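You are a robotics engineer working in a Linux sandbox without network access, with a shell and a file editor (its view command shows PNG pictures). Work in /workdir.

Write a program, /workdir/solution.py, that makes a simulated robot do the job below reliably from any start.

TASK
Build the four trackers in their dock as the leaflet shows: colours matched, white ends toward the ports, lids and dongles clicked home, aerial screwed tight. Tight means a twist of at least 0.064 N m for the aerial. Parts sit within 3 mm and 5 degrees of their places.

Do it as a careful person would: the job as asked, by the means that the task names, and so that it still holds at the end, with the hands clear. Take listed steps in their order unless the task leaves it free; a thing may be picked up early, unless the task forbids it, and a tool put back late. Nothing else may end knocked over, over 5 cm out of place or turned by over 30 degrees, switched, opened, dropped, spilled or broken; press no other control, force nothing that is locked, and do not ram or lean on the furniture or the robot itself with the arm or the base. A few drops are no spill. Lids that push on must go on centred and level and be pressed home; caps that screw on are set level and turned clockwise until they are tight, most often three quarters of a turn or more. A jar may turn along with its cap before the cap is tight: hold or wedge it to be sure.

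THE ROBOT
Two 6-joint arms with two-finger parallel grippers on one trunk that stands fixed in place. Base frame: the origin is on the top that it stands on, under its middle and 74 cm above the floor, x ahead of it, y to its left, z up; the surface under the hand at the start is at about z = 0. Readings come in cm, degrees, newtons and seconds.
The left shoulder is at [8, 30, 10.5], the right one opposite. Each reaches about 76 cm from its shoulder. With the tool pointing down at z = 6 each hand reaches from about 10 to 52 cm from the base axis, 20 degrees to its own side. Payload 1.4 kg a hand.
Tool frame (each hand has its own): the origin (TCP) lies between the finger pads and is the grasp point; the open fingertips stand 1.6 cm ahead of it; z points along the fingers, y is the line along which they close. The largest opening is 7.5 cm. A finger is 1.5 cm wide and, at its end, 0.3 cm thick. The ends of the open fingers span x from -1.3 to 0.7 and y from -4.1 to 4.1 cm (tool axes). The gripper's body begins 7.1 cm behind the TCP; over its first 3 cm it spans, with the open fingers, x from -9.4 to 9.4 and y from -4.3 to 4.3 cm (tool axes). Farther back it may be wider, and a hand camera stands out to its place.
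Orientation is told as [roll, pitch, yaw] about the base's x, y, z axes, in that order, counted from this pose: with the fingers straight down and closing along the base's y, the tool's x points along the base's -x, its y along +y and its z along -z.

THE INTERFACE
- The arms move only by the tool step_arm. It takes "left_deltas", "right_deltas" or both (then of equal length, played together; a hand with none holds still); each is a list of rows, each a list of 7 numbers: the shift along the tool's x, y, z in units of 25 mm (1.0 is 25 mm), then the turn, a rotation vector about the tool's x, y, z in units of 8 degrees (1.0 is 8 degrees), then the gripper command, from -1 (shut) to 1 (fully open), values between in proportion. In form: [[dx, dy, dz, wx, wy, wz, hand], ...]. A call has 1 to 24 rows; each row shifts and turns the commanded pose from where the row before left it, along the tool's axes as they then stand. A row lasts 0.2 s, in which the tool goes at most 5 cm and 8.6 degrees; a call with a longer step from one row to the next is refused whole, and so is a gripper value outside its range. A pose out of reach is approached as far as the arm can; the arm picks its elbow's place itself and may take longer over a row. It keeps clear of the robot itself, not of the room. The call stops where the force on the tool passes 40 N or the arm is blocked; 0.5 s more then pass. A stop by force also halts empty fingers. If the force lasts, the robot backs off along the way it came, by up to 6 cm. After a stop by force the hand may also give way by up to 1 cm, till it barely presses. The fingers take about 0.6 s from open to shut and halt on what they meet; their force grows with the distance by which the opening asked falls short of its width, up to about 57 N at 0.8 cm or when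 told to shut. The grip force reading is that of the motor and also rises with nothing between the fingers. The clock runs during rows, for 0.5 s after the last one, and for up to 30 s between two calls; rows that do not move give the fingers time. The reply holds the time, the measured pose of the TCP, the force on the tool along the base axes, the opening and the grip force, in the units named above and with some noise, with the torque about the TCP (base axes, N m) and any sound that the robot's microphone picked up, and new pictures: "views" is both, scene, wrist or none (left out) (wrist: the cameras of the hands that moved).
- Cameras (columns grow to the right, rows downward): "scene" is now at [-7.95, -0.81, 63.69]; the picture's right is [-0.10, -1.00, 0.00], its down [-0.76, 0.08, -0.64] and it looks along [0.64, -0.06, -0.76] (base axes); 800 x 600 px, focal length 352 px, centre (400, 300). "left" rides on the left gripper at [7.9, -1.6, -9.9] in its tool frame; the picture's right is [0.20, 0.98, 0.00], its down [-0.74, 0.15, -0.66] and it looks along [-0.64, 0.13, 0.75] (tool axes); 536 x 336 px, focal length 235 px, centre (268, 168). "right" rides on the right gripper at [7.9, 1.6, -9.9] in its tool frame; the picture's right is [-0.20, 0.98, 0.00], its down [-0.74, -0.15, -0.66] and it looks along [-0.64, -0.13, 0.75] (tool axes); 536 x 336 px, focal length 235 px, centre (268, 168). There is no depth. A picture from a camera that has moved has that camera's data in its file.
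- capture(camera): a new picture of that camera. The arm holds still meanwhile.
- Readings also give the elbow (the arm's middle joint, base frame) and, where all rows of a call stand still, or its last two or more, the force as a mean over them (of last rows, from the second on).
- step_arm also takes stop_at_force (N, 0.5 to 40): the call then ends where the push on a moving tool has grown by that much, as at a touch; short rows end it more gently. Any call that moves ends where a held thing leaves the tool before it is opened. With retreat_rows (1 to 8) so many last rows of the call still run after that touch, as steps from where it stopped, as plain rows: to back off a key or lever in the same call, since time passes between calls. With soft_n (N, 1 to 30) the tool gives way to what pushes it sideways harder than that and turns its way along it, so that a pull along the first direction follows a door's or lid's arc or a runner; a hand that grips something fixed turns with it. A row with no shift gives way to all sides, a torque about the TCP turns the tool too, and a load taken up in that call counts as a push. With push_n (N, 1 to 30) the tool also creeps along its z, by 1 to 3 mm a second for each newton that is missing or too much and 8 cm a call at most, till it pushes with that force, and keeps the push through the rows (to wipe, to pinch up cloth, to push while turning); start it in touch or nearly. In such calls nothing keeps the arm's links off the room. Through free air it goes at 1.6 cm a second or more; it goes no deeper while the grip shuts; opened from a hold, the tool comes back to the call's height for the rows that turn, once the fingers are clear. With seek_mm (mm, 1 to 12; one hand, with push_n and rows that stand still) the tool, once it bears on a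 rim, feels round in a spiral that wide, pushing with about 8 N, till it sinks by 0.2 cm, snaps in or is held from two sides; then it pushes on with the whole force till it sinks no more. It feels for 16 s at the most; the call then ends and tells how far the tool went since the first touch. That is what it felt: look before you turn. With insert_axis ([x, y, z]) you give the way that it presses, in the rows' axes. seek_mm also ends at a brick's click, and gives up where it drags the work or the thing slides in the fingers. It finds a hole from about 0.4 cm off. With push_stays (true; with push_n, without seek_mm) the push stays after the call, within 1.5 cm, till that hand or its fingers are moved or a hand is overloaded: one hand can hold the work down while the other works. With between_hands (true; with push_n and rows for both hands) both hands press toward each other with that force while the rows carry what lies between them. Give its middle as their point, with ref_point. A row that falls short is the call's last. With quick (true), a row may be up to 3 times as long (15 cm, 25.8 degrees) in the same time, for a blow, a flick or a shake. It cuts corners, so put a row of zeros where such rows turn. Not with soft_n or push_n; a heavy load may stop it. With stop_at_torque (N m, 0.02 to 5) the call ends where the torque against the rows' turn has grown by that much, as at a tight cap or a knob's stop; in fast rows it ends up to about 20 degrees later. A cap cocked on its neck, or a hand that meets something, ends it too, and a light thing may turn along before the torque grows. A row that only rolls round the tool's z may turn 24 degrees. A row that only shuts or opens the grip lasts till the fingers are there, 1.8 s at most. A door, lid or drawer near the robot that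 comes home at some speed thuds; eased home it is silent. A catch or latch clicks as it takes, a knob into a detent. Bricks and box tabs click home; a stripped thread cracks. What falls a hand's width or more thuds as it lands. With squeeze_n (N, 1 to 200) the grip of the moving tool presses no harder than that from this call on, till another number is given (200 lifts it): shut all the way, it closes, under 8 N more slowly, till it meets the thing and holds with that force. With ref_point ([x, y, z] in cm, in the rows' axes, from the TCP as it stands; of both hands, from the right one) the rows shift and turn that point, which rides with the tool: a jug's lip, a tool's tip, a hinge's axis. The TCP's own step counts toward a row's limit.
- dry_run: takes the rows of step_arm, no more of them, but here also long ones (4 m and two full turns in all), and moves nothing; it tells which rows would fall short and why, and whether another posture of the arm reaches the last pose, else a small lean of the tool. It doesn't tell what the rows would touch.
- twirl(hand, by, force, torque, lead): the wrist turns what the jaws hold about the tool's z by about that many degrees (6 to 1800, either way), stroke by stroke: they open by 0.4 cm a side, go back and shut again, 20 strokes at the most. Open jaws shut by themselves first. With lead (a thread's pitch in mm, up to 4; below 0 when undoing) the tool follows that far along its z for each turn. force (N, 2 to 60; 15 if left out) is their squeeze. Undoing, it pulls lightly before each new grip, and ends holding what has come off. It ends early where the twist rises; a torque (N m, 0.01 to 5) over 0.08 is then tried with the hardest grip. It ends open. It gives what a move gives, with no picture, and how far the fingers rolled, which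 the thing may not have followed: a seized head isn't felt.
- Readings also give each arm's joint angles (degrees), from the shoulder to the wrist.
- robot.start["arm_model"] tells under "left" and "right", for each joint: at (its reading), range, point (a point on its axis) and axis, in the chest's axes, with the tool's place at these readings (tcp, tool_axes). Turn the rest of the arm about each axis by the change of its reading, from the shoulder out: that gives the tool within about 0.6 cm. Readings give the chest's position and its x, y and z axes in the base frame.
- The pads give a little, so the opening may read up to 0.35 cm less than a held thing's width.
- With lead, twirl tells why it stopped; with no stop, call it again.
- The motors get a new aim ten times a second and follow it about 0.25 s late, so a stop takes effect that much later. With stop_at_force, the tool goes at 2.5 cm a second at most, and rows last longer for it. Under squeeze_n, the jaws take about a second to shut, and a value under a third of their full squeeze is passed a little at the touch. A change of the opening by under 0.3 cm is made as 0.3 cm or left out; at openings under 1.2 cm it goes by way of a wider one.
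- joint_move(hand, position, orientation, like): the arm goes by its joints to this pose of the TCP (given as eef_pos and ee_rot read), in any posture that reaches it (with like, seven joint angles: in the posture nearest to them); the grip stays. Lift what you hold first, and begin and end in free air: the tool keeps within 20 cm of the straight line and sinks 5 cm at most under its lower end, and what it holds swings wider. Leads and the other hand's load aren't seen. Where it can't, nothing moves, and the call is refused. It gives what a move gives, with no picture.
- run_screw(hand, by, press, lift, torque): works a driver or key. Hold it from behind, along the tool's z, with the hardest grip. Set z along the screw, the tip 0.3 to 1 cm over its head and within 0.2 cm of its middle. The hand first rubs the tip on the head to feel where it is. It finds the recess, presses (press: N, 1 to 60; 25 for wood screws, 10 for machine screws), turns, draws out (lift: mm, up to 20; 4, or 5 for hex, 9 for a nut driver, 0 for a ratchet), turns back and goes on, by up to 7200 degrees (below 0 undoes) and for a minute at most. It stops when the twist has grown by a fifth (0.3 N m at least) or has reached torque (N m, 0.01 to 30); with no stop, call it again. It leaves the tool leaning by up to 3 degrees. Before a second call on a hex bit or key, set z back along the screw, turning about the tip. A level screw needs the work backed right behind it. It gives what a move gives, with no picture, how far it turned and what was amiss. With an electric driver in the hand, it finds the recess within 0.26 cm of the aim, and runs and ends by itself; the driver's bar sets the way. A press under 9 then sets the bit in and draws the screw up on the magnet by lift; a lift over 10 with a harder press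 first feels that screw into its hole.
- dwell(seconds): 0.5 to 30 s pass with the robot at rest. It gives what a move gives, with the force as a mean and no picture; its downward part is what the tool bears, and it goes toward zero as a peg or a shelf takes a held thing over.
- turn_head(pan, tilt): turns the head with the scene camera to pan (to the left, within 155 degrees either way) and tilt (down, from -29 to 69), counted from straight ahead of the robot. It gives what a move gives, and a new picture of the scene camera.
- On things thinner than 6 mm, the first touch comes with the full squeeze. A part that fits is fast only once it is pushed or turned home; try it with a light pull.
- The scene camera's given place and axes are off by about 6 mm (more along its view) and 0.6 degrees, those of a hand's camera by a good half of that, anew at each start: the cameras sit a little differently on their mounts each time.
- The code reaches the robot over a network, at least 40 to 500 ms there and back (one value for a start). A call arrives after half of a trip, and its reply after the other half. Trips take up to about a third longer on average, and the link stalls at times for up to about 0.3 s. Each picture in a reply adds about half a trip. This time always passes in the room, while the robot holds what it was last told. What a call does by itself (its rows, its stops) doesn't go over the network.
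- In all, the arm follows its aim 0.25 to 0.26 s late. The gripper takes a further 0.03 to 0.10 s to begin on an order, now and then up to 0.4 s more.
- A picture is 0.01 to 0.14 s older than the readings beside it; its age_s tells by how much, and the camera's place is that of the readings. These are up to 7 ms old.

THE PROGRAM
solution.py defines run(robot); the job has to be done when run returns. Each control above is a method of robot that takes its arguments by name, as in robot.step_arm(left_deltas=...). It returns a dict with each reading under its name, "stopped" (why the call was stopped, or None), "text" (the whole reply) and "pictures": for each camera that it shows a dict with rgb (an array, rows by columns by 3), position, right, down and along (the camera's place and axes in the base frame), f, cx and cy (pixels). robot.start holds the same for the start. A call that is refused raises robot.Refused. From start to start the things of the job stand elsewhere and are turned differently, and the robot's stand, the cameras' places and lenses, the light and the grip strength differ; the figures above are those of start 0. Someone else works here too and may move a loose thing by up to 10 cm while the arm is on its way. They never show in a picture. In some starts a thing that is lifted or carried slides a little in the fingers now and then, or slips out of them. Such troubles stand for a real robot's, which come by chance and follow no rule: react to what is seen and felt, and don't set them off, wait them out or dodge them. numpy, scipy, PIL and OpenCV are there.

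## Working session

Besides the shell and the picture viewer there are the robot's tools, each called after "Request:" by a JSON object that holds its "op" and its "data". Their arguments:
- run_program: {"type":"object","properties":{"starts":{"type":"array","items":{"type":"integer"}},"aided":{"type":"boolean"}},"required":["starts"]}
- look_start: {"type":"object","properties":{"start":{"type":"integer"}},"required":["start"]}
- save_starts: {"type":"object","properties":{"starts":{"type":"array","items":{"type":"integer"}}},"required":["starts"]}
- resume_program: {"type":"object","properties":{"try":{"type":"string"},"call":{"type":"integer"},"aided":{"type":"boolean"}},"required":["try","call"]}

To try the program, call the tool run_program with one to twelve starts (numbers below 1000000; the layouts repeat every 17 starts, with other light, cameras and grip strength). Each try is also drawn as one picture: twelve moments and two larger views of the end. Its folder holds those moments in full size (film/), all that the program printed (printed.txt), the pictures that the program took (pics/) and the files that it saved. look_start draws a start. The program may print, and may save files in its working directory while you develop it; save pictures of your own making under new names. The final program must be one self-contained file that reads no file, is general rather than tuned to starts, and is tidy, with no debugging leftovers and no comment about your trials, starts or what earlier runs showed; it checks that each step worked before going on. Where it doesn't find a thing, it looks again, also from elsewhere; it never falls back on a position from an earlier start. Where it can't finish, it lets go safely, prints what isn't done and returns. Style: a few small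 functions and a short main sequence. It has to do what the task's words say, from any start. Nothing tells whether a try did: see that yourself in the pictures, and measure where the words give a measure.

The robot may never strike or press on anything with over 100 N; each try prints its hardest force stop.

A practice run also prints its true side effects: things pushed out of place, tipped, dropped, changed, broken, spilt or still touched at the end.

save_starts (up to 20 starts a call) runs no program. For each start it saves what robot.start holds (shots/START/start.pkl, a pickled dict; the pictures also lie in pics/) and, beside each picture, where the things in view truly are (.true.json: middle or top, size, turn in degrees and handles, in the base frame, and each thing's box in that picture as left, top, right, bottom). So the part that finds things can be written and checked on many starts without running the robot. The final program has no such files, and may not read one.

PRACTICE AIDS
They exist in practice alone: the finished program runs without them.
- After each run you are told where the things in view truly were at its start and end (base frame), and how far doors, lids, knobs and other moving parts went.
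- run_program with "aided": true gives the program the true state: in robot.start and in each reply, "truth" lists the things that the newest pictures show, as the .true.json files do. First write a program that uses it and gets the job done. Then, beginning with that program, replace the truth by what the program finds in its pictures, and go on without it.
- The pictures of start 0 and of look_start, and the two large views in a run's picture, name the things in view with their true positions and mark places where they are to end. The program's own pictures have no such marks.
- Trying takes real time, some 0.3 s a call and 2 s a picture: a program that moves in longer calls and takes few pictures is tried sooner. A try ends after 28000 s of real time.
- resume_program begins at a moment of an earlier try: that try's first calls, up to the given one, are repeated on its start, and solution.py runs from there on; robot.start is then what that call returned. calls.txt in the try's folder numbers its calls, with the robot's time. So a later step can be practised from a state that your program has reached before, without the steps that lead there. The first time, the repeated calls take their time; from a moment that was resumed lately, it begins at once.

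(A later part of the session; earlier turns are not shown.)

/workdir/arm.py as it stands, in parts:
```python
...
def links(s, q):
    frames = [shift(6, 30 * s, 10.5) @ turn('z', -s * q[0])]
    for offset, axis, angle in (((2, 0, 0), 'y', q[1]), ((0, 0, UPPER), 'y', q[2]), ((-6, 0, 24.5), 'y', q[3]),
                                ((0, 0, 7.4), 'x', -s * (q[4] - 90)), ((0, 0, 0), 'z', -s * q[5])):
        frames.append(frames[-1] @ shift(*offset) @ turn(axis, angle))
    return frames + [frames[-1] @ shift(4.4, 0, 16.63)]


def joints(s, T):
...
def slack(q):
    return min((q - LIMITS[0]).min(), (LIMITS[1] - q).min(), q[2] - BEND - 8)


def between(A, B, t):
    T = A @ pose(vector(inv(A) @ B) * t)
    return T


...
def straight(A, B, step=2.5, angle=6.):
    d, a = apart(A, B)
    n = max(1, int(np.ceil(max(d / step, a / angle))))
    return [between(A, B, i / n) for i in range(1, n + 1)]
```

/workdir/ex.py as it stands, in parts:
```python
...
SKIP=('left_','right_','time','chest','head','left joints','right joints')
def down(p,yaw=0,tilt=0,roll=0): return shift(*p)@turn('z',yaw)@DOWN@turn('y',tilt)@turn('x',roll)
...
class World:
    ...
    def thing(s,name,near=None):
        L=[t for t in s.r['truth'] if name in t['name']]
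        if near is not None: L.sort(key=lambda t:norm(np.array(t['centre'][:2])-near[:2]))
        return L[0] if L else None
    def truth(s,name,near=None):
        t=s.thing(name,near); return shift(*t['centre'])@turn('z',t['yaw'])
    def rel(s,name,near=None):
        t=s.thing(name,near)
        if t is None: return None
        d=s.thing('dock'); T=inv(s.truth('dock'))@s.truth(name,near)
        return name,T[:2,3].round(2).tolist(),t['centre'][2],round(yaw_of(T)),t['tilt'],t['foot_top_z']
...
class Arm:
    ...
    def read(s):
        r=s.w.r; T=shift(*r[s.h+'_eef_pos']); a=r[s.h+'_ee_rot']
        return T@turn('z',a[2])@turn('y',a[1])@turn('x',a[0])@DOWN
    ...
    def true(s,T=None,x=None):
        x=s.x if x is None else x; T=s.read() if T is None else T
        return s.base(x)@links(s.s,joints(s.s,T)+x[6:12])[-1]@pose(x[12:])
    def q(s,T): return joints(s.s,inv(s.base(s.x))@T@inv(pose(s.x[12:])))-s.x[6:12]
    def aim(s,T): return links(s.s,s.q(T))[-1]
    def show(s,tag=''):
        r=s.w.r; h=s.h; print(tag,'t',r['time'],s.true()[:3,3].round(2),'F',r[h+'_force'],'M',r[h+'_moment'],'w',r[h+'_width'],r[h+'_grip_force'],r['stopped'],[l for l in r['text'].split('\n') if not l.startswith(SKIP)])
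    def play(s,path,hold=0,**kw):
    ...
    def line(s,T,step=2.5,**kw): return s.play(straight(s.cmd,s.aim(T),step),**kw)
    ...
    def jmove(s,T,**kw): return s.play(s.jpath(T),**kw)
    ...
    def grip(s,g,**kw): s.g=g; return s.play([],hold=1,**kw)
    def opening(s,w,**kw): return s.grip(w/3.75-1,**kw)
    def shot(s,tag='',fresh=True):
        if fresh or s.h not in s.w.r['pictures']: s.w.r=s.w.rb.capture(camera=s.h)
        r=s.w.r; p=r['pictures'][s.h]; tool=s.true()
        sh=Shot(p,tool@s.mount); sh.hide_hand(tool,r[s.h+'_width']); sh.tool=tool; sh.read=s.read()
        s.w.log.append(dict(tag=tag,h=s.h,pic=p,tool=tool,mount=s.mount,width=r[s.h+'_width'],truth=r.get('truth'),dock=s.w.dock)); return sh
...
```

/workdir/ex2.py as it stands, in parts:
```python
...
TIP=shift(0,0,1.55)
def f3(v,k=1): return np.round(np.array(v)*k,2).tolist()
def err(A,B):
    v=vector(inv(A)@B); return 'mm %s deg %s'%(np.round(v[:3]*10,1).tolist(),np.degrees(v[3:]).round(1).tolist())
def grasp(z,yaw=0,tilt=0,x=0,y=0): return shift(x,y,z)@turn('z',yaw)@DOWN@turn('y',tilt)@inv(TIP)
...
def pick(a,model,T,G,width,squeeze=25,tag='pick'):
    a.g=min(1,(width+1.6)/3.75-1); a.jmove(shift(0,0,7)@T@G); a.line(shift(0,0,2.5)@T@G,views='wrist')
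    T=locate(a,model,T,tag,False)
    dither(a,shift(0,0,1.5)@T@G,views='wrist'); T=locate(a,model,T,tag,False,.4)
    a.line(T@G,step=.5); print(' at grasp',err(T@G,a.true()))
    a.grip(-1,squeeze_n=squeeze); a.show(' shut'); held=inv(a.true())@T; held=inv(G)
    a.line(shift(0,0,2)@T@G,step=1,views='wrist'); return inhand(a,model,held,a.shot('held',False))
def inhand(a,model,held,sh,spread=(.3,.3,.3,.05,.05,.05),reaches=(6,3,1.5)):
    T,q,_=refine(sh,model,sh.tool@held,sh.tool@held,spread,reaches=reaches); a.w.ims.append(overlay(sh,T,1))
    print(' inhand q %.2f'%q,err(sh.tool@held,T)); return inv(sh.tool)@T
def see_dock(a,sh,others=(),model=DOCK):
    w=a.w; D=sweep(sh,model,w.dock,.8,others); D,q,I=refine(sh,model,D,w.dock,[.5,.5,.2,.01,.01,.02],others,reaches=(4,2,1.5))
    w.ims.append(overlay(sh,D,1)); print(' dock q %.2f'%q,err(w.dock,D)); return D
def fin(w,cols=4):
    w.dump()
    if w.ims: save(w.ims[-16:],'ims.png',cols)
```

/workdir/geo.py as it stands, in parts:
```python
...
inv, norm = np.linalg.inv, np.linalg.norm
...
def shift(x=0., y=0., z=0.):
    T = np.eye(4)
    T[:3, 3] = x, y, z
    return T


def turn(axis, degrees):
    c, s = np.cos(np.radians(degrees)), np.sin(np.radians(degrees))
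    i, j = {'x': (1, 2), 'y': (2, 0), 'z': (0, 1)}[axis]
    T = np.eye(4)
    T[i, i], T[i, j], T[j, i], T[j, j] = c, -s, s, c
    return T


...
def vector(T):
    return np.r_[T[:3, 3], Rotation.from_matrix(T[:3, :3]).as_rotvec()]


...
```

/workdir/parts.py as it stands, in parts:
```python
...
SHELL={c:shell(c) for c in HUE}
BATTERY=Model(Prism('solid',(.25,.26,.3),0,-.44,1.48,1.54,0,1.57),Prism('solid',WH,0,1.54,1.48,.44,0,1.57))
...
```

```bash
cd /workdir
sed -i 's/-\.57,0)/-.5,0)/' parts.py
cat >> ex2.py <<'E'
def about(c,R): return shift(*c)@R@shift(*-np.array(c))
def corner(a,goal,held,half,depth,sg,dip=.22,o=.2,over=.35,pre=.55,female=False,**kw):
    sx,sy=sg; c=(sx*half[0],sy*half[1],0); k=-1 if female else 1
    R=lambda t: about(c,turn('y',t*sx*min(8,np.degrees(dip/2/half[0])))@turn('x',-t*sy*min(8,np.degrees(dip/2/half[1]))))
    P=lambda s,z,t: a.aim(goal@shift(k*sx*s,k*sy*s,z)@R(t)@inv(held))
    W=[P(-o,depth+.5,1),P(-o,depth-dip-pre,1),P(over,depth-dip-pre,1),P(over*.6,-pre,0),P(0,-pre,0)]
    path=straight(a.cmd,W[0])+[W[0]]
    for A,B,n in zip(W,W[1:],(5,5,4,2)): path+=[between(A,B,(i+1)/n) for i in range(n)]
    return a.play(path,**kw)
def over(a,M,held,goal,z,others=()):
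    w=a.w; a.line(w.dock@goal@shift(0,0,z)@inv(held),views='wrist'); sh=a.shot('over',False)
    held=inhand(a,M,held,sh,reaches=(5,3,1.5)); return held,see_dock(a,sh,[(M,sh.tool@held)]+[(m,w.dock@T) for m,T in others])
def carry(a,held,goal,z=4):
    a.line(shift(0,0,4)@a.true()); a.jmove(shift(0,0,z)@a.w.dock@goal@inv(held))
def choose(a,T,goal,z,yaws=(0,90,180,270),tilts=(0,)):
    best=max((min(slack(a.q(shift(0,0,5)@T@grasp(z,y,t))),slack(a.q(shift(0,0,4)@a.w.dock@goal@grasp(z,y,t))),8)-.05*abs(t),y,t) for y in yaws for t in tilts); print(best); return best[1:]
import ex2,builtins
OUT=open('o.txt','w',buffering=1)
def say(*a): builtins.print(*a,file=OUT)
E
cat > solution.py <<'E'
import sys
sys.path.insert(0, '/workdir')
from ex2 import *
def run(robot):
    w=World(robot,'/workdir/state1.pkl'); w.ims=[]; rng=np.random.default_rng(0)
    L,R=w.arms['left'],w.arms['right']; a=L
    R.jmove(down([22,-42,16],-60))
    for name,near,M,goal,z,half,depth,oth in (('yellow tracker shell',None,SHELL['yellow'],shift(-3.5,-2.2,-.5),.75,(2.2,3),.5,[]),
            ('battery',np.array([21,18]),BATTERY,shift(-3.5,-2.4,.42),1.05,(1.5,2),.95,[(SHELL['yellow'],shift(-3.5,-2.2,-.5))])):
        T=w.truth(name,near); T[2,3]=0
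        y,t=choose(a,T,goal,z); wd=2*half[1 if y%180==0 else 0]
        held=pick(a,M,T,grasp(z,y,t),wd,squeeze=45); carry(a,held,goal)
        for k in range(8):
            held,D=over(a,M,held,goal,depth+1,oth); e=np.r_[rng.normal(0,.05,2),0]
            corner(a,D@goal@shift(*e),held,half,depth,rng.choice([-1,1],2))
            say(name,k,f3(e,10),err(D@goal,a.true()@held),w.r['left_force'],w.rel(name,w.dock[:3,3]),w.thing('dock')['centre'])
            if k<7: a.line(shift(0,0,1.5)@a.true(),step=.5)
        a.opening(wd+.8); a.line(shift(0,0,3)@a.true(),views='wrist'); a.shot('after',False); say(w.rel(name,w.dock[:3,3]))
    a.jmove(down([22,35,14],30))
    fin(w)
E
```

```text
(no output)
```

Request:
{"op": "run_program", "data": {"starts": [1], "aided": true}}

```text
start 1: the program ran to its end; ended at 154 s after 68 calls; force stops 0; side effects: none; picture: runs/011_start1/film.png
truly, at the start (base frame, cm): charging dock middle [22.2, -8.9, 1.8], turned 170.0 degrees; red tracker shell middle [54.4, 41.6, 1.0], turned -157.0 degrees; battery middle [34.2, 36.0, 0.8], turned -62.0 degrees; yellow tracker shell middle [19.8, 27.1, 1.0], turned -114.0 degrees; battery middle [20.9, 18.6, 0.8], turned -157.0 degrees; green tracker shell middle [12.2, 6.7, 1.0], turned 64.0 degrees; battery middle [26.2, 11.5, 0.8], turned 133.0 degrees; blue tracker shell middle [35.7, 5.6, 1.0], turned -55.0 degrees; battery middle [33.9, 27.1, 0.8], turned -3.0 degrees; tracker lid middle [44.8, -6.9, 0.7], turned 114.0 degrees; red dongle middle [45.7, -22.6, 0.6], turned 63.0 degrees; tracker lid middle [22.7, -29.9, 0.7], turned 110.0 degrees; yellow dongle middle [49.7, -34.8, 0.6], turned -80.0 degrees; tracker lid middle [43.4, -15.4, 0.7],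 turned -45.0 degrees; green dongle middle [47.4, -29.6, 0.6], turned -100.0 degrees; tracker lid middle [60.2, -29.1, 0.7], turned 122.0 degrees
truly, at the end (base frame, cm): charging dock middle [22.2, -8.9, 1.8], turned 170.0 degrees; red tracker shell middle [54.4, 41.6, 1.0], turned -157.0 degrees; battery middle [34.2, 36.0, 0.8], turned -62.0 degrees; yellow tracker shell middle [26.0, -7.4, 3.0], turned 170.0 degrees; battery middle [26.0, -7.3, 3.8], turned 170.0 degrees; green tracker shell middle [12.2, 6.7, 1.0], turned 64.0 degrees; battery middle [26.2, 11.5, 0.8], turned 133.0 degrees; blue tracker shell middle [35.7, 5.6, 1.0], turned -55.0 degrees; battery middle [33.9, 27.1, 0.8], turned -3.0 degrees; tracker lid middle [44.8, -6.9, 0.7], turned 114.0 degrees; red dongle middle [45.7, -22.6, 0.6], turned 63.0 degrees; tracker lid middle [22.7, -29.9, 0.7], turned 110.0 degrees; yellow dongle middle [49.7, -34.8, 0.6], turned -80.0 degrees; tracker lid middle [43.4, -15.4, 0.7], turned -45.0 degrees; green dongle middle [47.4, -29.6, 0.6], turned -100.0 degrees; tracker lid middle [60.2, -29.1, 0.7], turned 122.0 degrees
(np.float64(7.360541668048171), 180, 0)
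pick q 0.81 mm [-3.5, -1.8, 0.7] deg [0.1, 0.8, 0.2]
pick q 0.81 mm [-0.2, -0.0, 0.0] deg [0.1, 0.5, -0.0]
 at grasp mm [-0.5, -0.7, -1.0] deg [0.2, -0.1, -0.1]
 shut t 12.4 [19.72 27.5   2.38] F [-0.2, -0.3, 0.3] M [0.03, 0.05, 0.01] w 5.91 43.8 None []
 inhand q 0.78 mm [-0.2, -0.1, 0.2] deg [-0.1, 1.2, -0.3]
 inhand q 0.75 mm [-0.3, -0.0, -0.3] deg [0.2, 0.3, -0.2]
 dock q 0.89 mm [0.9, 0.3, 0.3] deg [0.1, -0.2, 0.0]
 inhand q 0.73 mm [-0.0, 0.0, 0.0] deg [0.1, 0.1, 0.0]
 dock q 0.88 mm [1.3, -0.0, 0.3] deg [-0.0, -0.1, 0.1]
 inhand q 0.74 mm [0.0, -0.0, 0.0] deg [-0.1, -0.1, 0.0]
 dock q 0.90 mm [-0.2, -0.6, 0.7] deg [0.1, -0.2, 0.1]
 inhand q 0.73 mm [0.0, -0.0, -0.0] deg [0.0, -0.0, -0.0]
 dock q 0.89 mm [-0.4, -1.0, -0.1] deg [0.1, -0.3, 0.2]
 inhand q 0.72 mm [-0.0, 0.0, 0.0] deg [0.0, 0.0, 0.0]
 dock q 0.88 mm [-0.1, -0.8, 0.2] deg [0.0, -0.2, 0.2]
 inhand q 0.74 mm [0.0, -0.0, -0.0] deg [-0.0, -0.0, -0.0]
 dock q 0.89 mm [0.0, -0.2, 0.4] deg [0.1, -0.2, 0.2]
 inhand q 0.73 mm [-0.0, -0.0, -0.0] deg [0.0, 0.1, -0.0]
 dock q 0.89 mm [0.5, -0.0, 0.6] deg [0.1, -0.1, 0.1]
 inhand q 0.73 mm [0.0, 0.0, 0.0] deg [0.0, 0.0, 0.0]
 dock q 0.88 mm [1.2, 0.0, 0.3] deg [-0.1, -0.2, 0.1]
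(np.float64(4.593307014219263), 180, 0)
pick q 0.84 mm [-0.2, -2.6, -0.9] deg [0.0, 0.1, 0.7]
pick q 0.88 mm [0.3, 0.1, -0.1] deg [-0.1, 0.2, -0.2]
 at grasp mm [-1.5, -0.0, -4.1] deg [0.2, -0.2, -0.1]
 shut t 85.2 [20.91 18.94  2.91] F [0.2, 0.2, 1.1] M [0.03, -0.03, -0.03] w 3.89 41.7 None []
 inhand q 0.43 mm [0.9, -0.3, 0.2] deg [-1.0, -0.1, 0.0]
 inhand q 0.44 mm [0.6, 0.0, 0.8] deg [-0.3, -0.6, -0.0]
 dock q 0.95 mm [1.2, 0.7, 0.0] deg [0.2, -0.1, 0.0]
 inhand q 0.43 mm [0.6, 0.1, 0.7] deg [0.2, -0.4, -0.1]
 dock q 0.90 mm [0.9, 1.0, -0.0] deg [0.1, -0.0, -0.0]
 inhand q 0.43 mm [-0.0, -0.0, -0.0] deg [-0.1, -0.1, 0.0]
 dock q 0.91 mm [-0.8, -0.5, 0.3] deg [0.2, -0.1, 0.2]
 inhand q 0.43 mm [0.1, 0.0, 0.1] deg [0.1, 0.0, -0.0]
 dock q 0.89 mm [-0.4, -0.2, 0.2] deg [0.2, -0.2, 0.2]
 inhand q 0.43 mm [0.0, 0.0, 0.1] deg [0.1, 0.1, -0.1]
 dock q 0.91 mm [0.8, 0.9, 0.0] deg [0.2, 0.0, 0.0]
 inhand q 0.42 mm [0.0, 0.0, 0.1] deg [0.0, 0.0, 0.0]
 dock q 0.88 mm [-0.0, 0.1, 0.0] deg [0.1, -0.0, 0.1]
 inhand q 0.43 mm [0.0, -0.0, 0.0] deg [-0.0, 0.0, -0.0]
 dock q 0.89 mm [1.0, 0.5, 0.1] deg [0.1, -0.0, 0.0]
 inhand q 0.43 mm [-0.0, -0.0, -0.0] deg [-0.0, 0.1, 0.0]
 dock q 0.91 mm [-0.5, -0.0, -0.1] deg [0.2, -0.2, 0.3]
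```

```bash
cd /workdir && cat runs/011_start1/o.txt; grep -v "dock q\|inhand q" runs/011_start1/printed.txt | cut -c1-200
```

```text
yellow tracker shell 0 [0.06, -0.07, 0.0] mm [-0.7, -0.3, -0.5] deg [0.9, -0.1, -0.3] [0.7, -1.6, 3.5] ('yellow tracker shell', [-3.56, -2.25], 3.0, 0, 2, [2.0, 4.1]) [22.2, -8.9, 1.8]
yellow tracker shell 1 [0.05, -0.27, 0.0] mm [-1.9, -0.5, -0.9] deg [-0.3, 1.1, 0.2] [-0.4, 0.5, -0.1] ('yellow tracker shell', [-3.48, -2.14], 3.0, 0, 1, [2.0, 4.0]) [22.2, -8.9, 1.8]
yellow tracker shell 2 [0.65, 0.47, 0.0] mm [-0.7, 0.5, -1.3] deg [-0.3, 1.1, 0.1] [0.8, -0.4, 1.2] ('yellow tracker shell', [-3.48, -2.14], 3.0, 0, 1, [2.0, 4.0]) [22.2, -8.9, 1.8]
yellow tracker shell 3 [-0.63, -0.31, 0.0] mm [-0.4, -0.6, -0.8] deg [0.2, 0.7, 0.0] [-1.2, 1.3, 0.9] ('yellow tracker shell', [-3.46, -2.24], 3.0, 0, 1, [2.0, 4.0]) [22.2, -8.9, 1.8]
yellow tracker shell 4 [-1.16, -0.11, 0.0] mm [-1.3, -0.4, -0.7] deg [0.0, 0.8, 0.3] [-0.6, 0.6, -0.8] ('yellow tracker shell', [-3.58, -2.15], 3.0, 1, 1, [2.0, 4.0]) [22.2, -8.9, 1.8]
yellow tracker shell 5 [-0.37, -0.27, 0.0] mm [-0.8, 1.1, -0.7] deg [0.3, 0.1, -0.1] [2.2, -2.9, 3.2] ('yellow tracker shell', [-3.58, -2.15], 3.0, 0, 2, [2.0, 4.0]) [22.2, -8.9, 1.8]
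yellow tracker shell 6 [0.21, 0.52, 0.0] mm [-0.7, 0.4, -1.0] deg [0.3, -0.2, 0.1] [2.1, -0.7, 2.5] ('yellow tracker shell', [-3.56, -2.25], 3.0, 1, 2, [2.0, 4.0]) [22.2, -8.9, 1.8]
yellow tracker shell 7 [0.68, -0.33, 0.0] mm [-2.1, -0.9, -1.3] deg [-0.0, 1.2, 0.1] [-1.0, 1.0, 0.1] ('yellow tracker shell', [-3.48, -2.14], 3.0, 0, 1, [2.0, 4.0]) [22.2, -8.9, 1.8]
('yellow tracker shell', [-3.48, -2.14], 3.0, 0, 0, [2.0, 3.9])
battery 0 [0.45, 0.05, 0.0] mm [-0.8, -2.6, 13.1] deg [0.6, 0.8, -0.1] [1.4, -1.3, 8.4] ('battery', [-3.48, -2.75], 4.8, 0, 2, [3.9, 5.7]) [22.2, -8.9, 1.8]
battery 1 [-0.46, -0.23, 0.0] mm [-1.1, -0.4, 5.2] deg [-0.1, 0.8, 0.1] [0.4, -0.4, 2.4] ('battery', [-3.46, -2.24], 3.9, 0, 2, [3.0, 4.7]) [22.2, -8.9, 1.8]
battery 2 [-0.5, -0.1, 0.0] mm [0.3, -0.4, 4.7] deg [0.2, 0.8, 0.2] [-2.1, 0.9, 2.1] ('battery', [-3.43, -2.43], 3.9, 0, 2, [3.0, 4.8]) [22.2, -8.9, 1.8]
battery 3 [0.27, 0.11, 0.0] mm [0.4, 2.1, 11.9] deg [2.1, -0.6, -0.2] [1.4, 1.1, 7.5] ('battery', [-3.56, -2.25], 4.6, 0, 3, [3.7, 5.5]) [22.2, -8.9, 1.8]
battery 4 [-0.33, -0.06, 0.0] mm [-0.9, -0.0, 5.2] deg [0.5, -0.1, -0.2] [0.6, -0.6, 4.8] ('battery', [-3.55, -2.35], 3.8, 0, 2, [3.0, 4.7]) [22.2, -8.9, 1.8]
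battery 5 [0.75, -0.63, 0.0] mm [3.8, -0.0, 13.7] deg [1.7, -0.8, -0.0] [1.9, -0.9, 8.9] ('battery', [-3.13, -2.38], 4.7, 0, 2, [3.9, 5.6]) [22.2, -8.9, 1.8]
battery 6 [0.67, 0.39, 0.0] mm [-1.0, -1.1, 5.2] deg [0.4, 1.1, -0.0] [-0.6, 1.4, 2.2] ('battery', [-3.53, -2.45], 3.9, 0, 2, [3.0, 4.8]) [22.2, -8.9, 1.8]
battery 7 [-0.16, 0.73, 0.0] mm [-0.2, 0.8, 5.3] deg [0.1, 0.8, 0.2] [-0.5, -0.5, 2.6] ('battery', [-3.46, -2.24], 3.9, 0, 2, [3.0, 4.7]) [22.2, -8.9, 1.8]
('battery', [-3.46, -2.24], 3.8, 0, 0, [3.0, 4.6])
(np.float64(7.360541668048171), 180, 0)
pick q 0.81 mm [-3.5, -1.8, 0.7] deg [0.1, 0.8, 0.2]
pick q 0.81 mm [-0.2, -0.0, 0.0] deg [0.1, 0.5, -0.0]
 at grasp mm [-0.5, -0.7, -1.0] deg [0.2, -0.1, -0.1]
 shut t 12.4 [19.72 27.5   2.38] F [-0.2, -0.3, 0.3] M [0.03, 0.05, 0.01] w 5.91 43.8 None []
(np.float64(4.593307014219263), 180, 0)
pick q 0.84 mm [-0.2, -2.6, -0.9] deg [0.0, 0.1, 0.7]
pick q 0.88 mm [0.3, 0.1, -0.1] deg [-0.1, 0.2, -0.2]
 at grasp mm [-1.5, -0.0, -4.1] deg [0.2, -0.2, -0.1]
 shut t 85.2 [20.91 18.94  2.91] F [0.2, 0.2, 1.1] M [0.03, -0.03, -0.03] w 3.89 41.7 None []
```

```bash
cd /workdir
python3 - <<'E'
s=open('/workdir/ex2.py').read()
s=s.replace("""    a.line(T@G,step=.5); print(' at grasp',err(T@G,a.true()))
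    a.grip(-1,squeeze_n=squeeze); a.show(' shut'); held=inv(a.true())@T; held=inv(G)
""","""    a.line(T@G,step=.5)
    for k in range(4):
        dz=(a.true()@TIP)[2,3]-(T@G@TIP)[2,3]
        if abs(dz)<.12: break
        a.play([shift(0,0,-dz*.8)@a.cmd])
    print(' at grasp',err(T@G,a.true()))
    a.grip(-1,squeeze_n=squeeze); a.show(' shut'); v=vector(inv(a.true())@T@G); held=shift(v[0],0,v[2])@inv(G)
""")
s+='''
def jac(s,q):
    F=links(s,q); p=F[-1][:3,3]; ax=[-s*F[0][:3,2],F[1][:3,1],F[2][:3,1],F[3][:3,1],-s*F[4][:3,0],-s*F[5][:3,2]]
    return np.array([np.r_[np.cross(z,p-f[:3,3])/100,z] for z,f in zip(ax,F)]).T
def stiff(a,tag=''):
    q=joints(a.s,a.read()); r=a.w.r; tau=jac(a.s,q).T@np.r_[r[a.h+'_force'],r[a.h+'_moment']]; d=np.radians(q-joints(a.s,a.cmd))
    say(tag,'F',r[a.h+'_force'],'z %.2f'%a.true()[2,3],'tau',tau.round(2),'dq',np.degrees(d).round(1),'k',(tau/d).round(0),[l for l in r['text'].split('\\n') if not l.startswith(SKIP)],r['stopped'])
KP=np.array([80,80,80,10,10,10.])
def loaded(a,T,F,at=None):
    A=a.aim(T); q=joints(a.s,A); r=np.zeros(3) if at is None else (np.array(at)-T[:3,3])/100
    return links(a.s,q+np.degrees(jac(a.s,q).T@np.r_[F,np.cross(r,F)]/KP))[-1]
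'''
open('/workdir/ex2.py','w').write(s)
E
cat > solution.py <<'E'
import sys
sys.path.insert(0, '/workdir')
from ex2 import *
def run(robot):
    w=World(robot,'/workdir/state1.pkl'); w.ims=[]; rng=np.random.default_rng(0)
    a=w.arms['right']
    S=shift(-3.5,-2.2,-.5)
    name,near,M,goal,z,half,depth,oth='tracker lid',np.array([43.4,-15.4]),LID,S@shift(0,0,1.5),.5,(1.9,2.7),.4,[(SHELL['yellow'],S)]
    a.jmove(down([30,-22,12])); w.r=robot.capture(camera='scene')
    T=w.truth(name,near); T[2,3]=0
    y,t=choose(a,T,goal,z); wd=2*(3 if y%180==0 else 2.2)
    held=pick(a,M,T,grasp(z,y,t),wd,squeeze=45); carry(a,held,goal)
    for k in range(6):
        held,D=over(a,M,held,goal,depth+1.3,oth); e=np.r_[rng.normal(0,.05,2),0]
        corner(a,D@goal@shift(*e),held,half,depth,rng.choice([-1,1],2),dip=.2,o=.15,pre=.45,female=True)
        say(name,k,f3(e,10),err(D@goal,a.true()@held),w.r['right_force'],w.rel(name,w.dock[:3,3]),w.thing('dock')['centre'],w.r['text'][-100:])
        if k<5: a.line(shift(0,0,1.5)@a.true(),step=.5)
    T=a.true()
    for F in (4,8,12,16,20,24,28,12,0):
        a.play(straight(a.cmd,loaded(a,T,[0,0,-F],(T@held)[:3,3]),.5),hold=3); stiff(a,F); say(w.rel(name,w.dock[:3,3]),w.thing('dock')['centre'])
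    a.opening(wd+.8); a.line(shift(0,0,3)@a.true(),views='wrist'); a.shot('after',False); say(w.rel(name,w.dock[:3,3]))
    a.jmove(down([25,-30,14]))
    fin(w)
E
tail -3 runs/011_start1/calls.txt
```

```text
66 147.9 s step_arm
67 149.0 s step_arm
68 154.2 s step_arm
```

Request:
{"op": "resume_program", "data": {"try": "runs/011_start1", "call": 68, "aided": true}}

```text
start 1: the program ran to its end; ended at 240 s after 41 calls; force stops 0; side effects: none; picture: runs/012_start1/film.png
truly, at the start (base frame, cm): charging dock middle [22.2, -8.9, 1.8], turned 170.0 degrees; red tracker shell middle [54.4, 41.6, 1.0], turned -157.0 degrees; battery middle [34.2, 36.0, 0.8], turned -62.0 degrees; yellow tracker shell middle [19.8, 27.1, 1.0], turned -114.0 degrees; battery middle [20.9, 18.6, 0.8], turned -157.0 degrees; green tracker shell middle [12.2, 6.7, 1.0], turned 64.0 degrees; battery middle [26.2, 11.5, 0.8], turned 133.0 degrees; blue tracker shell middle [35.7, 5.6, 1.0], turned -55.0 degrees; battery middle [33.9, 27.1, 0.8], turned -3.0 degrees; tracker lid middle [44.8, -6.9, 0.7], turned 114.0 degrees; red dongle middle [45.7, -22.6, 0.6], turned 63.0 degrees; tracker lid middle [22.7, -29.9, 0.7], turned 110.0 degrees; yellow dongle middle [49.7, -34.8, 0.6], turned -80.0 degrees; tracker lid middle [43.4, -15.4, 0.7], turned -45.0 degrees; green dongle middle [47.4, -29.6, 0.6], turned -100.0 degrees; tracker lid middle [60.2, -29.1, 0.7], turned 122.0 degrees
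truly, at the end (base frame, cm): charging dock middle [22.2, -8.9, 1.8], turned 170.0 degrees; red tracker shell middle [54.4, 41.6, 1.0], turned -157.0 degrees; battery middle [34.2, 36.0, 0.8], turned -62.0 degrees; yellow tracker shell middle [26.0, -7.4, 3.0], turned 170.0 degrees; green tracker shell middle [12.2, 6.7, 1.0], turned 64.0 degrees; battery middle [26.2, 11.5, 0.8], turned 133.0 degrees; blue tracker shell middle [35.7, 5.6, 1.0], turned -55.0 degrees; battery middle [33.9, 27.1, 0.8], turned -3.0 degrees; tracker lid middle [44.8, -6.9, 0.7], turned 114.0 degrees; red dongle middle [45.7, -22.6, 0.6], turned 63.0 degrees; tracker lid middle [22.7, -29.9, 0.7], turned 110.0 degrees; yellow dongle middle [49.7, -34.8, 0.6], turned -80.0 degrees; tracker lid middle [26.3, -7.7, 4.6], turned 170.0 degrees; green dongle middle [47.4, -29.6, 0.6], turned -100.0 degrees; tracker lid middle [60.2, -29.1, 0.7], turned 122.0 degrees; blue dongle middle [36.7, -28.8, 0.6], turned -125.0 degrees
(8.0, 180, 0)
pick q 0.98 mm [-0.4, 2.3, -0.1] deg [-0.0, -0.3, 0.6]
pick q 0.95 mm [0.8, -0.6, 0.1] deg [0.0, -0.2, -0.1]
 at grasp mm [1.6, -1.4, -1.0] deg [0.9, 0.2, 0.2]
 shut t 170.9 [ 43.71 -15.38   2.03] F [0.0, 0.7, 0.3] M [-0.08, 0.01, 0.03] w 5.93 45.7 None []
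 inhand q 0.88 mm [0.9, -0.2, -0.1] deg [-0.9, -0.4, 0.0]
 inhand q 0.88 mm [0.3, 0.0, 0.4] deg [-0.2, -0.3, 0.1]
 dock q 0.95 mm [-0.2, -0.9, -0.2] deg [-0.1, 0.1, 0.2]
 inhand q 0.87 mm [-0.0, 0.0, 0.0] deg [0.1, -0.0, -0.0]
 dock q 0.96 mm [-0.5, -0.3, -0.1] deg [-0.0, 0.1, 0.1]
 inhand q 0.91 mm [0.2, -0.1, 0.2] deg [0.0, 0.0, 0.2]
 dock q 0.97 mm [-0.8, -0.1, -0.2] deg [-0.1, 0.1, 0.0]
 inhand q 0.86 mm [-0.1, 0.0, -0.1] deg [-0.0, -0.2, -0.3]
 dock q 0.94 mm [-0.6, -0.7, -0.2] deg [-0.1, 0.1, 0.1]
 inhand q 0.99 mm [-0.2, 0.1, -0.2] deg [0.2, 0.1, -0.1]
 dock q 0.98 mm [-0.9, -0.2, 0.1] deg [-0.0, 0.1, 0.0]
 inhand q 0.90 mm [0.1, -0.0, 0.1] deg [-0.0, -0.1, 0.1]
 dock q 0.98 mm [-1.3, -0.3, 0.0] deg [-0.1, 0.1, 0.0]
```

```bash
cd /workdir && cat runs/012*/o.txt | cut -c1-260
```

```text
tracker lid 0 [0.06, -0.07, 0.0] mm [-0.0, 0.9, 1.2] deg [-0.7, -0.0, -0.1] [0.6, -0.4, 2.9] ('tracker lid', [-3.5, -2.04], 4.4, 0, 1, [3.7, 5.2]) [22.2, -8.9, 1.8]  10.48]
chest axes: [[1.0, 0.0, 0.0], [0.0, 1.0, 0.0], [0.0, 0.0, 1.0]]
head pan, tilt: [-2.5, 59.6]
tracker lid 1 [0.05, -0.27, 0.0] mm [-0.3, 1.5, 3.2] deg [-0.2, 0.5, 0.2] [-0.1, -1.7, 3.9] ('tracker lid', [-3.52, -1.94], 4.6, 0, 1, [3.9, 5.4]) [22.2, -8.9, 1.8]  10.48]
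chest axes: [[1.0, 0.0, 0.0], [0.0, 1.0, 0.0], [0.0, 0.0, 1.0]]
head pan, tilt: [-2.5, 59.6]
tracker lid 2 [0.65, 0.47, 0.0] mm [1.5, 2.9, 3.4] deg [-0.5, 0.2, -0.0] [0.6, -1.0, 4.2] ('tracker lid', [-3.44, -1.82], 4.6, 0, 1, [3.9, 5.4]) [22.2, -8.9, 1.8]  10.48]
chest axes: [[1.0, 0.0, 0.0], [0.0, 1.0, 0.0], [0.0, 0.0, 1.0]]
head pan, tilt: [-2.5, 59.6]
tracker lid 3 [-0.63, -0.31, 0.0] mm [-0.7, 0.5, 1.5] deg [-0.8, 0.6, -0.2] [0.3, 0.0, 2.9] ('tracker lid', [-3.58, -2.15], 4.5, 0, 2, [3.7, 5.3]) [22.2, -8.9, 1.8]  10.48]
chest axes: [[1.0, 0.0, 0.0], [0.0, 1.0, 0.0], [0.0, 0.0, 1.0]]
head pan, tilt: [-2.5, 59.6]
tracker lid 4 [-1.16, -0.11, 0.0] mm [-1.4, -0.3, 1.1] deg [-0.7, 0.5, -0.4] [0.5, 0.5, 3.2] ('tracker lid', [-3.58, -2.15], 4.5, 0, 1, [3.7, 5.2]) [22.2, -8.9, 1.8]  10.48]
chest axes: [[1.0, 0.0, 0.0], [0.0, 1.0, 0.0], [0.0, 0.0, 1.0]]
head pan, tilt: [-2.5, 59.6]
tracker lid 5 [-0.37, -0.27, 0.0] mm [-1.2, 0.9, 3.3] deg [-0.9, 0.4, -0.2] [0.9, 0.9, 4.6] ('tracker lid', [-3.81, -1.99], 4.7, 0, 1, [3.9, 5.5]) [22.2, -8.9, 1.8]  10.48]
chest axes: [[1.0, 0.0, 0.0], [0.0, 1.0, 0.0], [0.0, 0.0, 1.0]]
head pan, tilt: [-2.5, 59.6]
4 F [1.1, 0.5, 5.3] z 5.85 tau [-0.13 -1.37 -1.38 -0.01 -0.13  0.02] dq [-0.2 -0.9 -0.5  0.3 -0.8 -0. ] k [  33.   86.  145.   -3.    9. -340.] [] None
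('tracker lid', [-3.81, -1.99], 4.7, 0, 2, [3.9, 5.5]) [22.2, -8.9, 1.8]
8 F [0.2, 1.7, 8.5] z 5.79 tau [ 0.33 -2.18 -2.04  0.12 -0.49  0.06] dq [-0.2 -1.7 -1.1  0.6 -1.5  0. ] k [ -76.   73.  108.   10.   19. 1570.] [] None
('tracker lid', [-3.71, -1.97], 4.7, 0, 2, [3.9, 5.5]) [22.2, -8.9, 1.8]
12 F [0.5, 1.2, 12.2] z 5.76 tau [ 0.13 -3.11 -2.75  0.3  -0.52  0.07] dq [-0.3 -2.6 -1.6  0.9 -2.2  0. ] k [-29.  69.  99.  18.  13. 266.] [] None
('tracker lid', [-3.71, -1.97], 4.7, 0, 2, [3.9, 5.5]) [22.2, -8.9, 1.8]
16 F [-1.3, 0.2, 14.3] z 5.59 tau [ 0.34 -4.17 -3.17  0.26 -0.71  0.  ] dq [-0.1 -3.3 -1.9  1.  -2.8  0.3] k [-147.   71.   94.   15.   14.    1.] [] None
('tracker lid', [-3.81, -1.99], 4.6, -1, 2, [3.8, 5.4]) [22.2, -8.9, 1.8]
20 F [0.1, 0.7, 18.0] z 5.57 tau [ 0.11 -5.22 -4.38  0.05 -0.75  0.06] dq [-0.2 -4.1 -2.5  1.4 -3.6  0.2] k [-25.  72.  99.   2.  12.  21.] [] None
('tracker lid', [-3.81, -1.99], 4.6, -1, 2, [3.8, 5.4]) [22.2, -8.9, 1.8]
24 F [0.8, 0.2, 21.7] z 5.53 tau [-0.11 -6.16 -5.17  0.17 -0.71  0.01] dq [-0.2 -5.  -3.   1.6 -4.4  0.3] k [40. 70. 99.  6.  9.  2.] [] None
('tracker lid', [-3.81, -1.99], 4.6, -1, 2, [3.8, 5.4]) [22.2, -8.9, 1.8]
28 F [-1.0, 0.3, 24.4] z 5.36 tau [ 0.28 -6.82 -5.35  0.56 -1.05  0.03] dq [-0.2 -5.8 -3.3  1.9 -5.2  0.3] k [-103.   67.   94.   16.   11.    5.] [] None
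('tracker lid', [-3.81, -1.99], 4.6, -1, 2, [3.8, 5.4]) [22.2, -8.9, 1.8]
12 F [-1.1, -0.2, 10.9] z 5.63 tau [ 0.21 -3.32 -2.49  0.12 -0.47 -0.01] dq [-0.3 -2.7 -1.2  0.5 -2.1  0. ] k [ -45.   72.  115.   15.   13. -149.] [] None
('tracker lid', [-3.81, -1.99], 4.6, 0, 2, [3.8, 5.4]) [22.2, -8.9, 1.8]
0 F [-0.1, 0.2, 0.0] z 5.77 tau [ 0.04 -0.03 -0.04 -0.04 -0.09  0.03] dq [-0.2 -0.5  0.7 -0.8  0.1 -0.1] k [-12.   3.  -3.   3. -67. -15.] [] None
('tracker lid', [-3.81, -1.99], 4.6, 0, 2, [3.8, 5.4]) [22.2, -8.9, 1.8]
('tracker lid', [-3.83, -1.89], 4.6, 0, 5, [3.6, 5.6])
```

```bash
cd /workdir
cat > solution.py <<'E'
import sys
sys.path.insert(0, '/workdir')
from ex2 import *
def run(robot):
    w=World(robot,'/workdir/state1.pkl'); w.ims=[]; rng=np.random.default_rng(0)
    a=w.arms['right']
    S=shift(-3.5,-2.2,-.5)
    name,near,M,goal,z,half,depth,oth='tracker lid',np.array([43.4,-15.4]),LID,S@shift(0,0,1.5),.5,(1.9,2.7),.4,[(SHELL['yellow'],S)]
    a.jmove(down([30,-22,12])); w.r=robot.capture(camera='scene')
    T=w.truth(name,near); T[2,3]=0
    y,t=choose(a,T,goal,z); wd=2*(3 if y%180==0 else 2.2)
    held=pick(a,M,T,grasp(z,y,t),wd,squeeze=55); carry(a,held,goal)
    for k in range(7):
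        held,D=over(a,M,held,goal,depth+1.3,oth); e=np.r_[rng.normal(0,.1,2),0]
        a.line(D@goal@shift(*e)@shift(0,0,depth-.4)@inv(held),step=.3); say('touch',err(D@goal,a.true()@held),w.rel(name,w.dock[:3,3])); t0=w.r['time']
        a.play([],hold=2,push_n=6,seek_mm=4)
        say(name,k,round(w.r['time']-t0),err(D@goal,a.true()@held),w.r['right_force'],w.rel(name,w.dock[:3,3]),w.thing('dock')['centre'],[l for l in w.r['text'].split('\n') if not l.startswith(SKIP)])
        if k<6: a.line(shift(0,0,1.5)@a.true(),step=.5)
    T=a.true()
    for F in (4,8,12,16,20,24,28,12,0):
        a.play(straight(a.cmd,loaded(a,T,[0,0,-F],(T@held)[:3,3]),.5),hold=3); say(F,w.r['right_force'],w.rel(name,w.dock[:3,3]),w.thing('dock')['centre'],[l for l in w.r['text'].split('\n') if not l.startswith(SKIP)],[k for k in w.r if not k.startswith(SKIP)])
    a.opening(wd+.8); a.line(shift(0,0,3)@a.true(),views='wrist'); a.shot('after',False); say(w.rel(name,w.dock[:3,3]))
    a.jmove(down([25,-30,14]))
    fin(w)
E
```

```text
(no output)
```

Request:
{"op": "resume_program", "data": {"try": "runs/011_start1", "call": 68, "aided": true}}

```text
start 1: the program ran to its end; ended at 347 s after 51 calls; force stops 0; side effects: none; picture: runs/013_start1/film.png
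truly, at the start (base frame, cm): charging dock middle [22.2, -8.9, 1.8], turned 170.0 degrees; red tracker shell middle [54.4, 41.6, 1.0], turned -157.0 degrees; battery middle [34.2, 36.0, 0.8], turned -62.0 degrees; yellow tracker shell middle [19.8, 27.1, 1.0], turned -114.0 degrees; battery middle [20.9, 18.6, 0.8], turned -157.0 degrees; green tracker shell middle [12.2, 6.7, 1.0], turned 64.0 degrees; battery middle [26.2, 11.5, 0.8], turned 133.0 degrees; blue tracker shell middle [35.7, 5.6, 1.0], turned -55.0 degrees; battery middle [33.9, 27.1, 0.8], turned -3.0 degrees; tracker lid middle [44.8, -6.9, 0.7], turned 114.0 degrees; red dongle middle [45.7, -22.6, 0.6], turned 63.0 degrees; tracker lid middle [22.7, -29.9, 0.7], turned 110.0 degrees; yellow dongle middle [49.7, -34.8, 0.6], turned -80.0 degrees; tracker lid middle [43.4, -15.4, 0.7], turned -45.0 degrees; green dongle middle [47.4, -29.6, 0.6], turned -100.0 degrees; tracker lid middle [60.2, -29.1, 0.7], turned 122.0 degrees
truly, at the end (base frame, cm): charging dock middle [22.2, -8.9, 1.8], turned 170.0 degrees; red tracker shell middle [54.4, 41.6, 1.0], turned -157.0 degrees; battery middle [34.2, 36.0, 0.8], turned -62.0 degrees; yellow tracker shell middle [26.0, -7.4, 3.0], turned 170.0 degrees; battery middle [26.0, -7.2, 3.8], turned 171.0 degrees; green tracker shell middle [12.2, 6.7, 1.0], turned 64.0 degrees; battery middle [26.2, 11.5, 0.8], turned 133.0 degrees; blue tracker shell middle [35.7, 5.6, 1.0], turned -55.0 degrees; battery middle [33.9, 27.1, 0.8], turned -3.0 degrees; tracker lid middle [44.8, -6.9, 0.7], turned 114.0 degrees; red dongle middle [45.7, -22.6, 0.6], turned 63.0 degrees; tracker lid middle [22.7, -29.9, 0.7], turned 110.0 degrees; yellow dongle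 middle [49.7, -34.8, 0.6], turned -80.0 degrees; tracker lid middle [25.5, -7.8, 4.6], turned 171.0 degrees; green dongle middle [47.4, -29.6, 0.6], turned -100.0 degrees; tracker lid middle [60.2, -29.1, 0.7], turned 122.0 degrees
(8.0, 180, 0)
pick q 0.98 mm [-0.3, 2.0, -0.1] deg [-0.0, -0.3, 0.6]
pick q 0.96 mm [0.2, 0.1, 0.2] deg [0.0, -0.2, -0.0]
 at grasp mm [2.1, -1.0, -0.1] deg [1.0, 0.1, 0.2]
 shut t 171.2 [ 43.72 -15.29   2.01] F [-0.4, 0.5, 1.1] M [-0.01, -0.03, 0.05] w 5.91 51.5 None []
 inhand q 0.88 mm [0.8, -0.2, -0.3] deg [-0.9, -0.7, -0.1]
 inhand q 0.88 mm [0.2, 0.0, 0.3] deg [-0.1, -0.1, 0.1]
 dock q 0.94 mm [-0.4, -0.8, -0.2] deg [-0.1, 0.2, 0.2]
 inhand q 0.97 mm [0.0, 0.0, 0.0] deg [0.1, -0.3, -0.0]
 dock q 0.90 mm [0.1, -0.3, -0.1] deg [0.1, 0.0, 0.2]
 inhand q 0.97 mm [0.2, -0.1, 0.2] deg [-0.1, -0.0, 0.1]
 dock q 0.95 mm [-1.2, -0.2, 0.1] deg [-0.1, -0.0, -0.1]
 inhand q 0.99 mm [-0.1, 0.1, -0.1] deg [0.1, 0.2, 0.0]
 dock q 0.89 mm [-0.1, -0.0, -0.4] deg [0.1, 0.1, 0.3]
 inhand q 0.96 mm [0.2, -0.1, 0.2] deg [-0.3, -0.2, 0.5]
 dock q 0.93 mm [-0.8, 0.7, -0.2] deg [0.0, -0.0, 0.1]
 inhand q 0.99 mm [-0.1, 0.1, -0.1] deg [0.1, -0.1, -0.4]
 dock q 0.91 mm [-0.4, 0.7, 0.1] deg [0.1, -0.1, -0.1]
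 inhand q 1.00 mm [0.0, 0.0, -0.0] deg [0.1, -0.1, -0.0]
 dock q 0.91 mm [0.9, 0.3, -0.0] deg [0.1, -0.2, 0.2]
```

```bash
cd /workdir && cat runs/013*/o.txt | cut -c1-290
```

```text
touch mm [-1.5, 1.0, 4.6] deg [-0.8, 0.3, -0.2] ('tracker lid', [-3.7, -2.07], 4.8, 0, 1, [4.0, 5.6])
tracker lid 0 17 mm [-0.3, -1.2, 0.8] deg [-1.7, 0.7, 0.0] [-0.4, -0.2, 8.1] ('tracker lid', [-3.56, -2.25], 4.4, 0, 2, [3.6, 5.3]) [22.2, -8.9, 1.8] ['the right tool went since the first touch: [-0.16, 0.12, -0.23]']
touch mm [3.4, 1.2, 2.6] deg [0.5, -0.3, 0.1] ('tracker lid', [-3.2, -1.99], 4.6, 0, 1, [3.9, 5.4])
tracker lid 1 17 mm [4.8, 3.4, 3.4] deg [1.1, 1.2, 0.7] [0.8, -2.2, 5.9] ('tracker lid', [-3.04, -1.75], 4.7, 1, 2, [3.9, 5.6]) [22.2, -8.9, 1.8] ['the right tool went since the first touch: [-0.18, -0.16, 0.07]']
touch mm [3.2, -1.3, 2.4] deg [0.7, -0.3, 0.6] ('tracker lid', [-3.25, -2.3], 4.6, 1, 1, [3.9, 5.4])
tracker lid 2 17 mm [0.7, 0.8, 0.8] deg [-0.3, -1.1, 0.9] [0.8, -0.2, 8.2] ('tracker lid', [-3.48, -2.14], 4.4, 1, 0, [3.7, 5.1]) [22.2, -8.9, 1.8] ['the right tool went since the first touch: [0.23, -0.19, -0.2]']
touch mm [-0.9, 5.3, 2.7] deg [0.1, 0.3, -0.1] ('tracker lid', [-3.59, -1.55], 4.6, 0, 1, [3.9, 5.4])
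tracker lid 3 17 mm [1.2, 5.7, 3.0] deg [0.2, 0.2, -0.6] [0.3, -0.3, 5.2] ('tracker lid', [-3.37, -1.61], 4.6, 0, 1, [3.9, 5.4]) [22.2, -8.9, 1.8] ['the right tool went since the first touch: [-0.26, 0.06, -0.01]']
touch mm [1.0, 2.6, 3.4] deg [1.0, -0.7, 0.9] ('tracker lid', [-3.55, -1.74], 4.7, 0, 2, [3.9, 5.5])
tracker lid 4 17 mm [4.8, 2.9, 3.3] deg [-0.2, 0.8, 2.3] [-0.1, 0.0, 4.4] ('tracker lid', [-3.24, -1.79], 4.6, 2, 2, [3.9, 5.4]) [22.2, -8.9, 1.8] ['the right tool went since the first touch: [-0.31, 0.02, -0.04]']
touch mm [4.5, 4.7, 3.3] deg [1.5, -0.9, 0.3] ('tracker lid', [-3.06, -1.66], 4.7, 0, 2, [3.9, 5.5])
tracker lid 5 17 mm [5.9, 3.6, 2.4] deg [-0.9, 0.2, 1.8] [1.7, -2.5, 7.1] ('tracker lid', [-3.06, -1.66], 4.6, 1, 1, [3.8, 5.4]) [22.2, -8.9, 1.8] ['the right tool went since the first touch: [0.01, 0.01, -0.13]']
touch mm [4.3, 4.5, 3.4] deg [1.8, -0.6, 0.3] ('tracker lid', [-3.06, -1.66], 4.7, 0, 2, [3.9, 5.5])
tracker lid 6 17 mm [5.3, 4.4, 3.8] deg [1.4, 0.2, 1.2] [1.7, -1.8, 7.3] ('tracker lid', [-3.06, -1.66], 4.7, 1, 2, [3.9, 5.5]) [22.2, -8.9, 1.8] ['the right tool went since the first touch: [-0.02, 0.03, -0.01]']
4 [2.5, -1.9, 7.6] ('tracker lid', [-3.06, -1.66], 4.7, 1, 2, [3.9, 5.6]) [22.2, -8.9, 1.8] [] ['stopped', 'text', 'truth', 'pictures']
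8 [1.3, -1.5, 12.4] ('tracker lid', [-3.06, -1.66], 4.7, 1, 2, [3.9, 5.6]) [22.2, -8.9, 1.8] [] ['stopped', 'text', 'truth', 'pictures']
12 [2.3, -1.1, 18.1] ('tracker lid', [-3.06, -1.66], 4.7, 1, 2, [3.9, 5.5]) [22.2, -8.9, 1.8] [] ['stopped', 'text', 'truth', 'pictures']
16 [1.2, -2.0, 20.4] ('tracker lid', [-3.06, -1.66], 4.7, 1, 2, [3.9, 5.5]) [22.2, -8.9, 1.8] [] ['stopped', 'text', 'truth', 'pictures']
20 [1.1, -2.3, 23.6] ('tracker lid', [-3.04, -1.75], 4.7, 1, 2, [3.9, 5.5]) [22.2, -8.9, 1.8] [] ['stopped', 'text', 'truth', 'pictures']
24 [2.0, -2.7, 25.8] ('tracker lid', [-3.04, -1.75], 4.7, 1, 2, [3.9, 5.5]) [22.2, -8.9, 1.8] [] ['stopped', 'text', 'truth', 'pictures']
28 [-0.6, -3.3, 28.3] ('tracker lid', [-3.06, -1.66], 4.6, 1, 1, [3.9, 5.4]) [22.2, -8.9, 1.8] [] ['stopped', 'text', 'truth', 'pictures']
12 [1.7, -2.0, 14.4] ('tracker lid', [-3.04, -1.75], 4.6, 1, 1, [3.9, 5.4]) [22.2, -8.9, 1.8] [] ['stopped', 'text', 'truth', 'pictures']
0 [1.2, -1.4, 4.3] ('tracker lid', [-3.04, -1.75], 4.7, 1, 1, [3.9, 5.4]) [22.2, -8.9, 1.8] [] ['stopped', 'text', 'truth', 'pictures']
('tracker lid', [-3.08, -1.56], 4.6, 1, 6, [3.5, 5.8])
```

```bash
cd /workdir
cat > solution.py <<'E'
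import sys
sys.path.insert(0, '/workdir')
from ex2 import *
np.set_printoptions(precision=2,suppress=True,linewidth=200)
def anchor(a):
    r=a.w.r; h=a.h; T=a.read(); t0=r['time']
    a.w.r=a.w.rb.joint_move(hand=h,position=r[h+'_eef_pos'],orientation=r[h+'_ee_rot'],like=r[h+'_joint angles']); a.cmd=T
    say('anchor',round(a.w.r['time']-t0,1),err(T,a.read()),[l for l in a.w.r['text'].split('\n') if not l.startswith(SKIP)])
def run(robot):
    w=World(robot,'/workdir/state1.pkl')
    for h,a in w.arms.items():
      for rep in range(3):
        if rep: anchor(a)
        for T in (down([40,28*a.s,9],0),down([30,0*a.s,9],-30*a.s),down([22,16*a.s,9],30*a.s,10)):
            a.jmove(T); q=a.q(T); E=[]
            for sg in (1,-1,1,-1):
                a.play([links(a.s,q+sg*np.array([1,-1,1,1,1,1])*d)[-1] for d in (1.5,3,2.25,1.5,.75,0)]); E.append(joints(a.s,a.read())-q)
            E=np.array(E); say(h,rep,'mid',E.mean(0),'half',(E[::2]-E[1::2]).mean(0)/2)
      a.jmove(down([25,25*a.s,14]))
E
```

```text
(no output)
```

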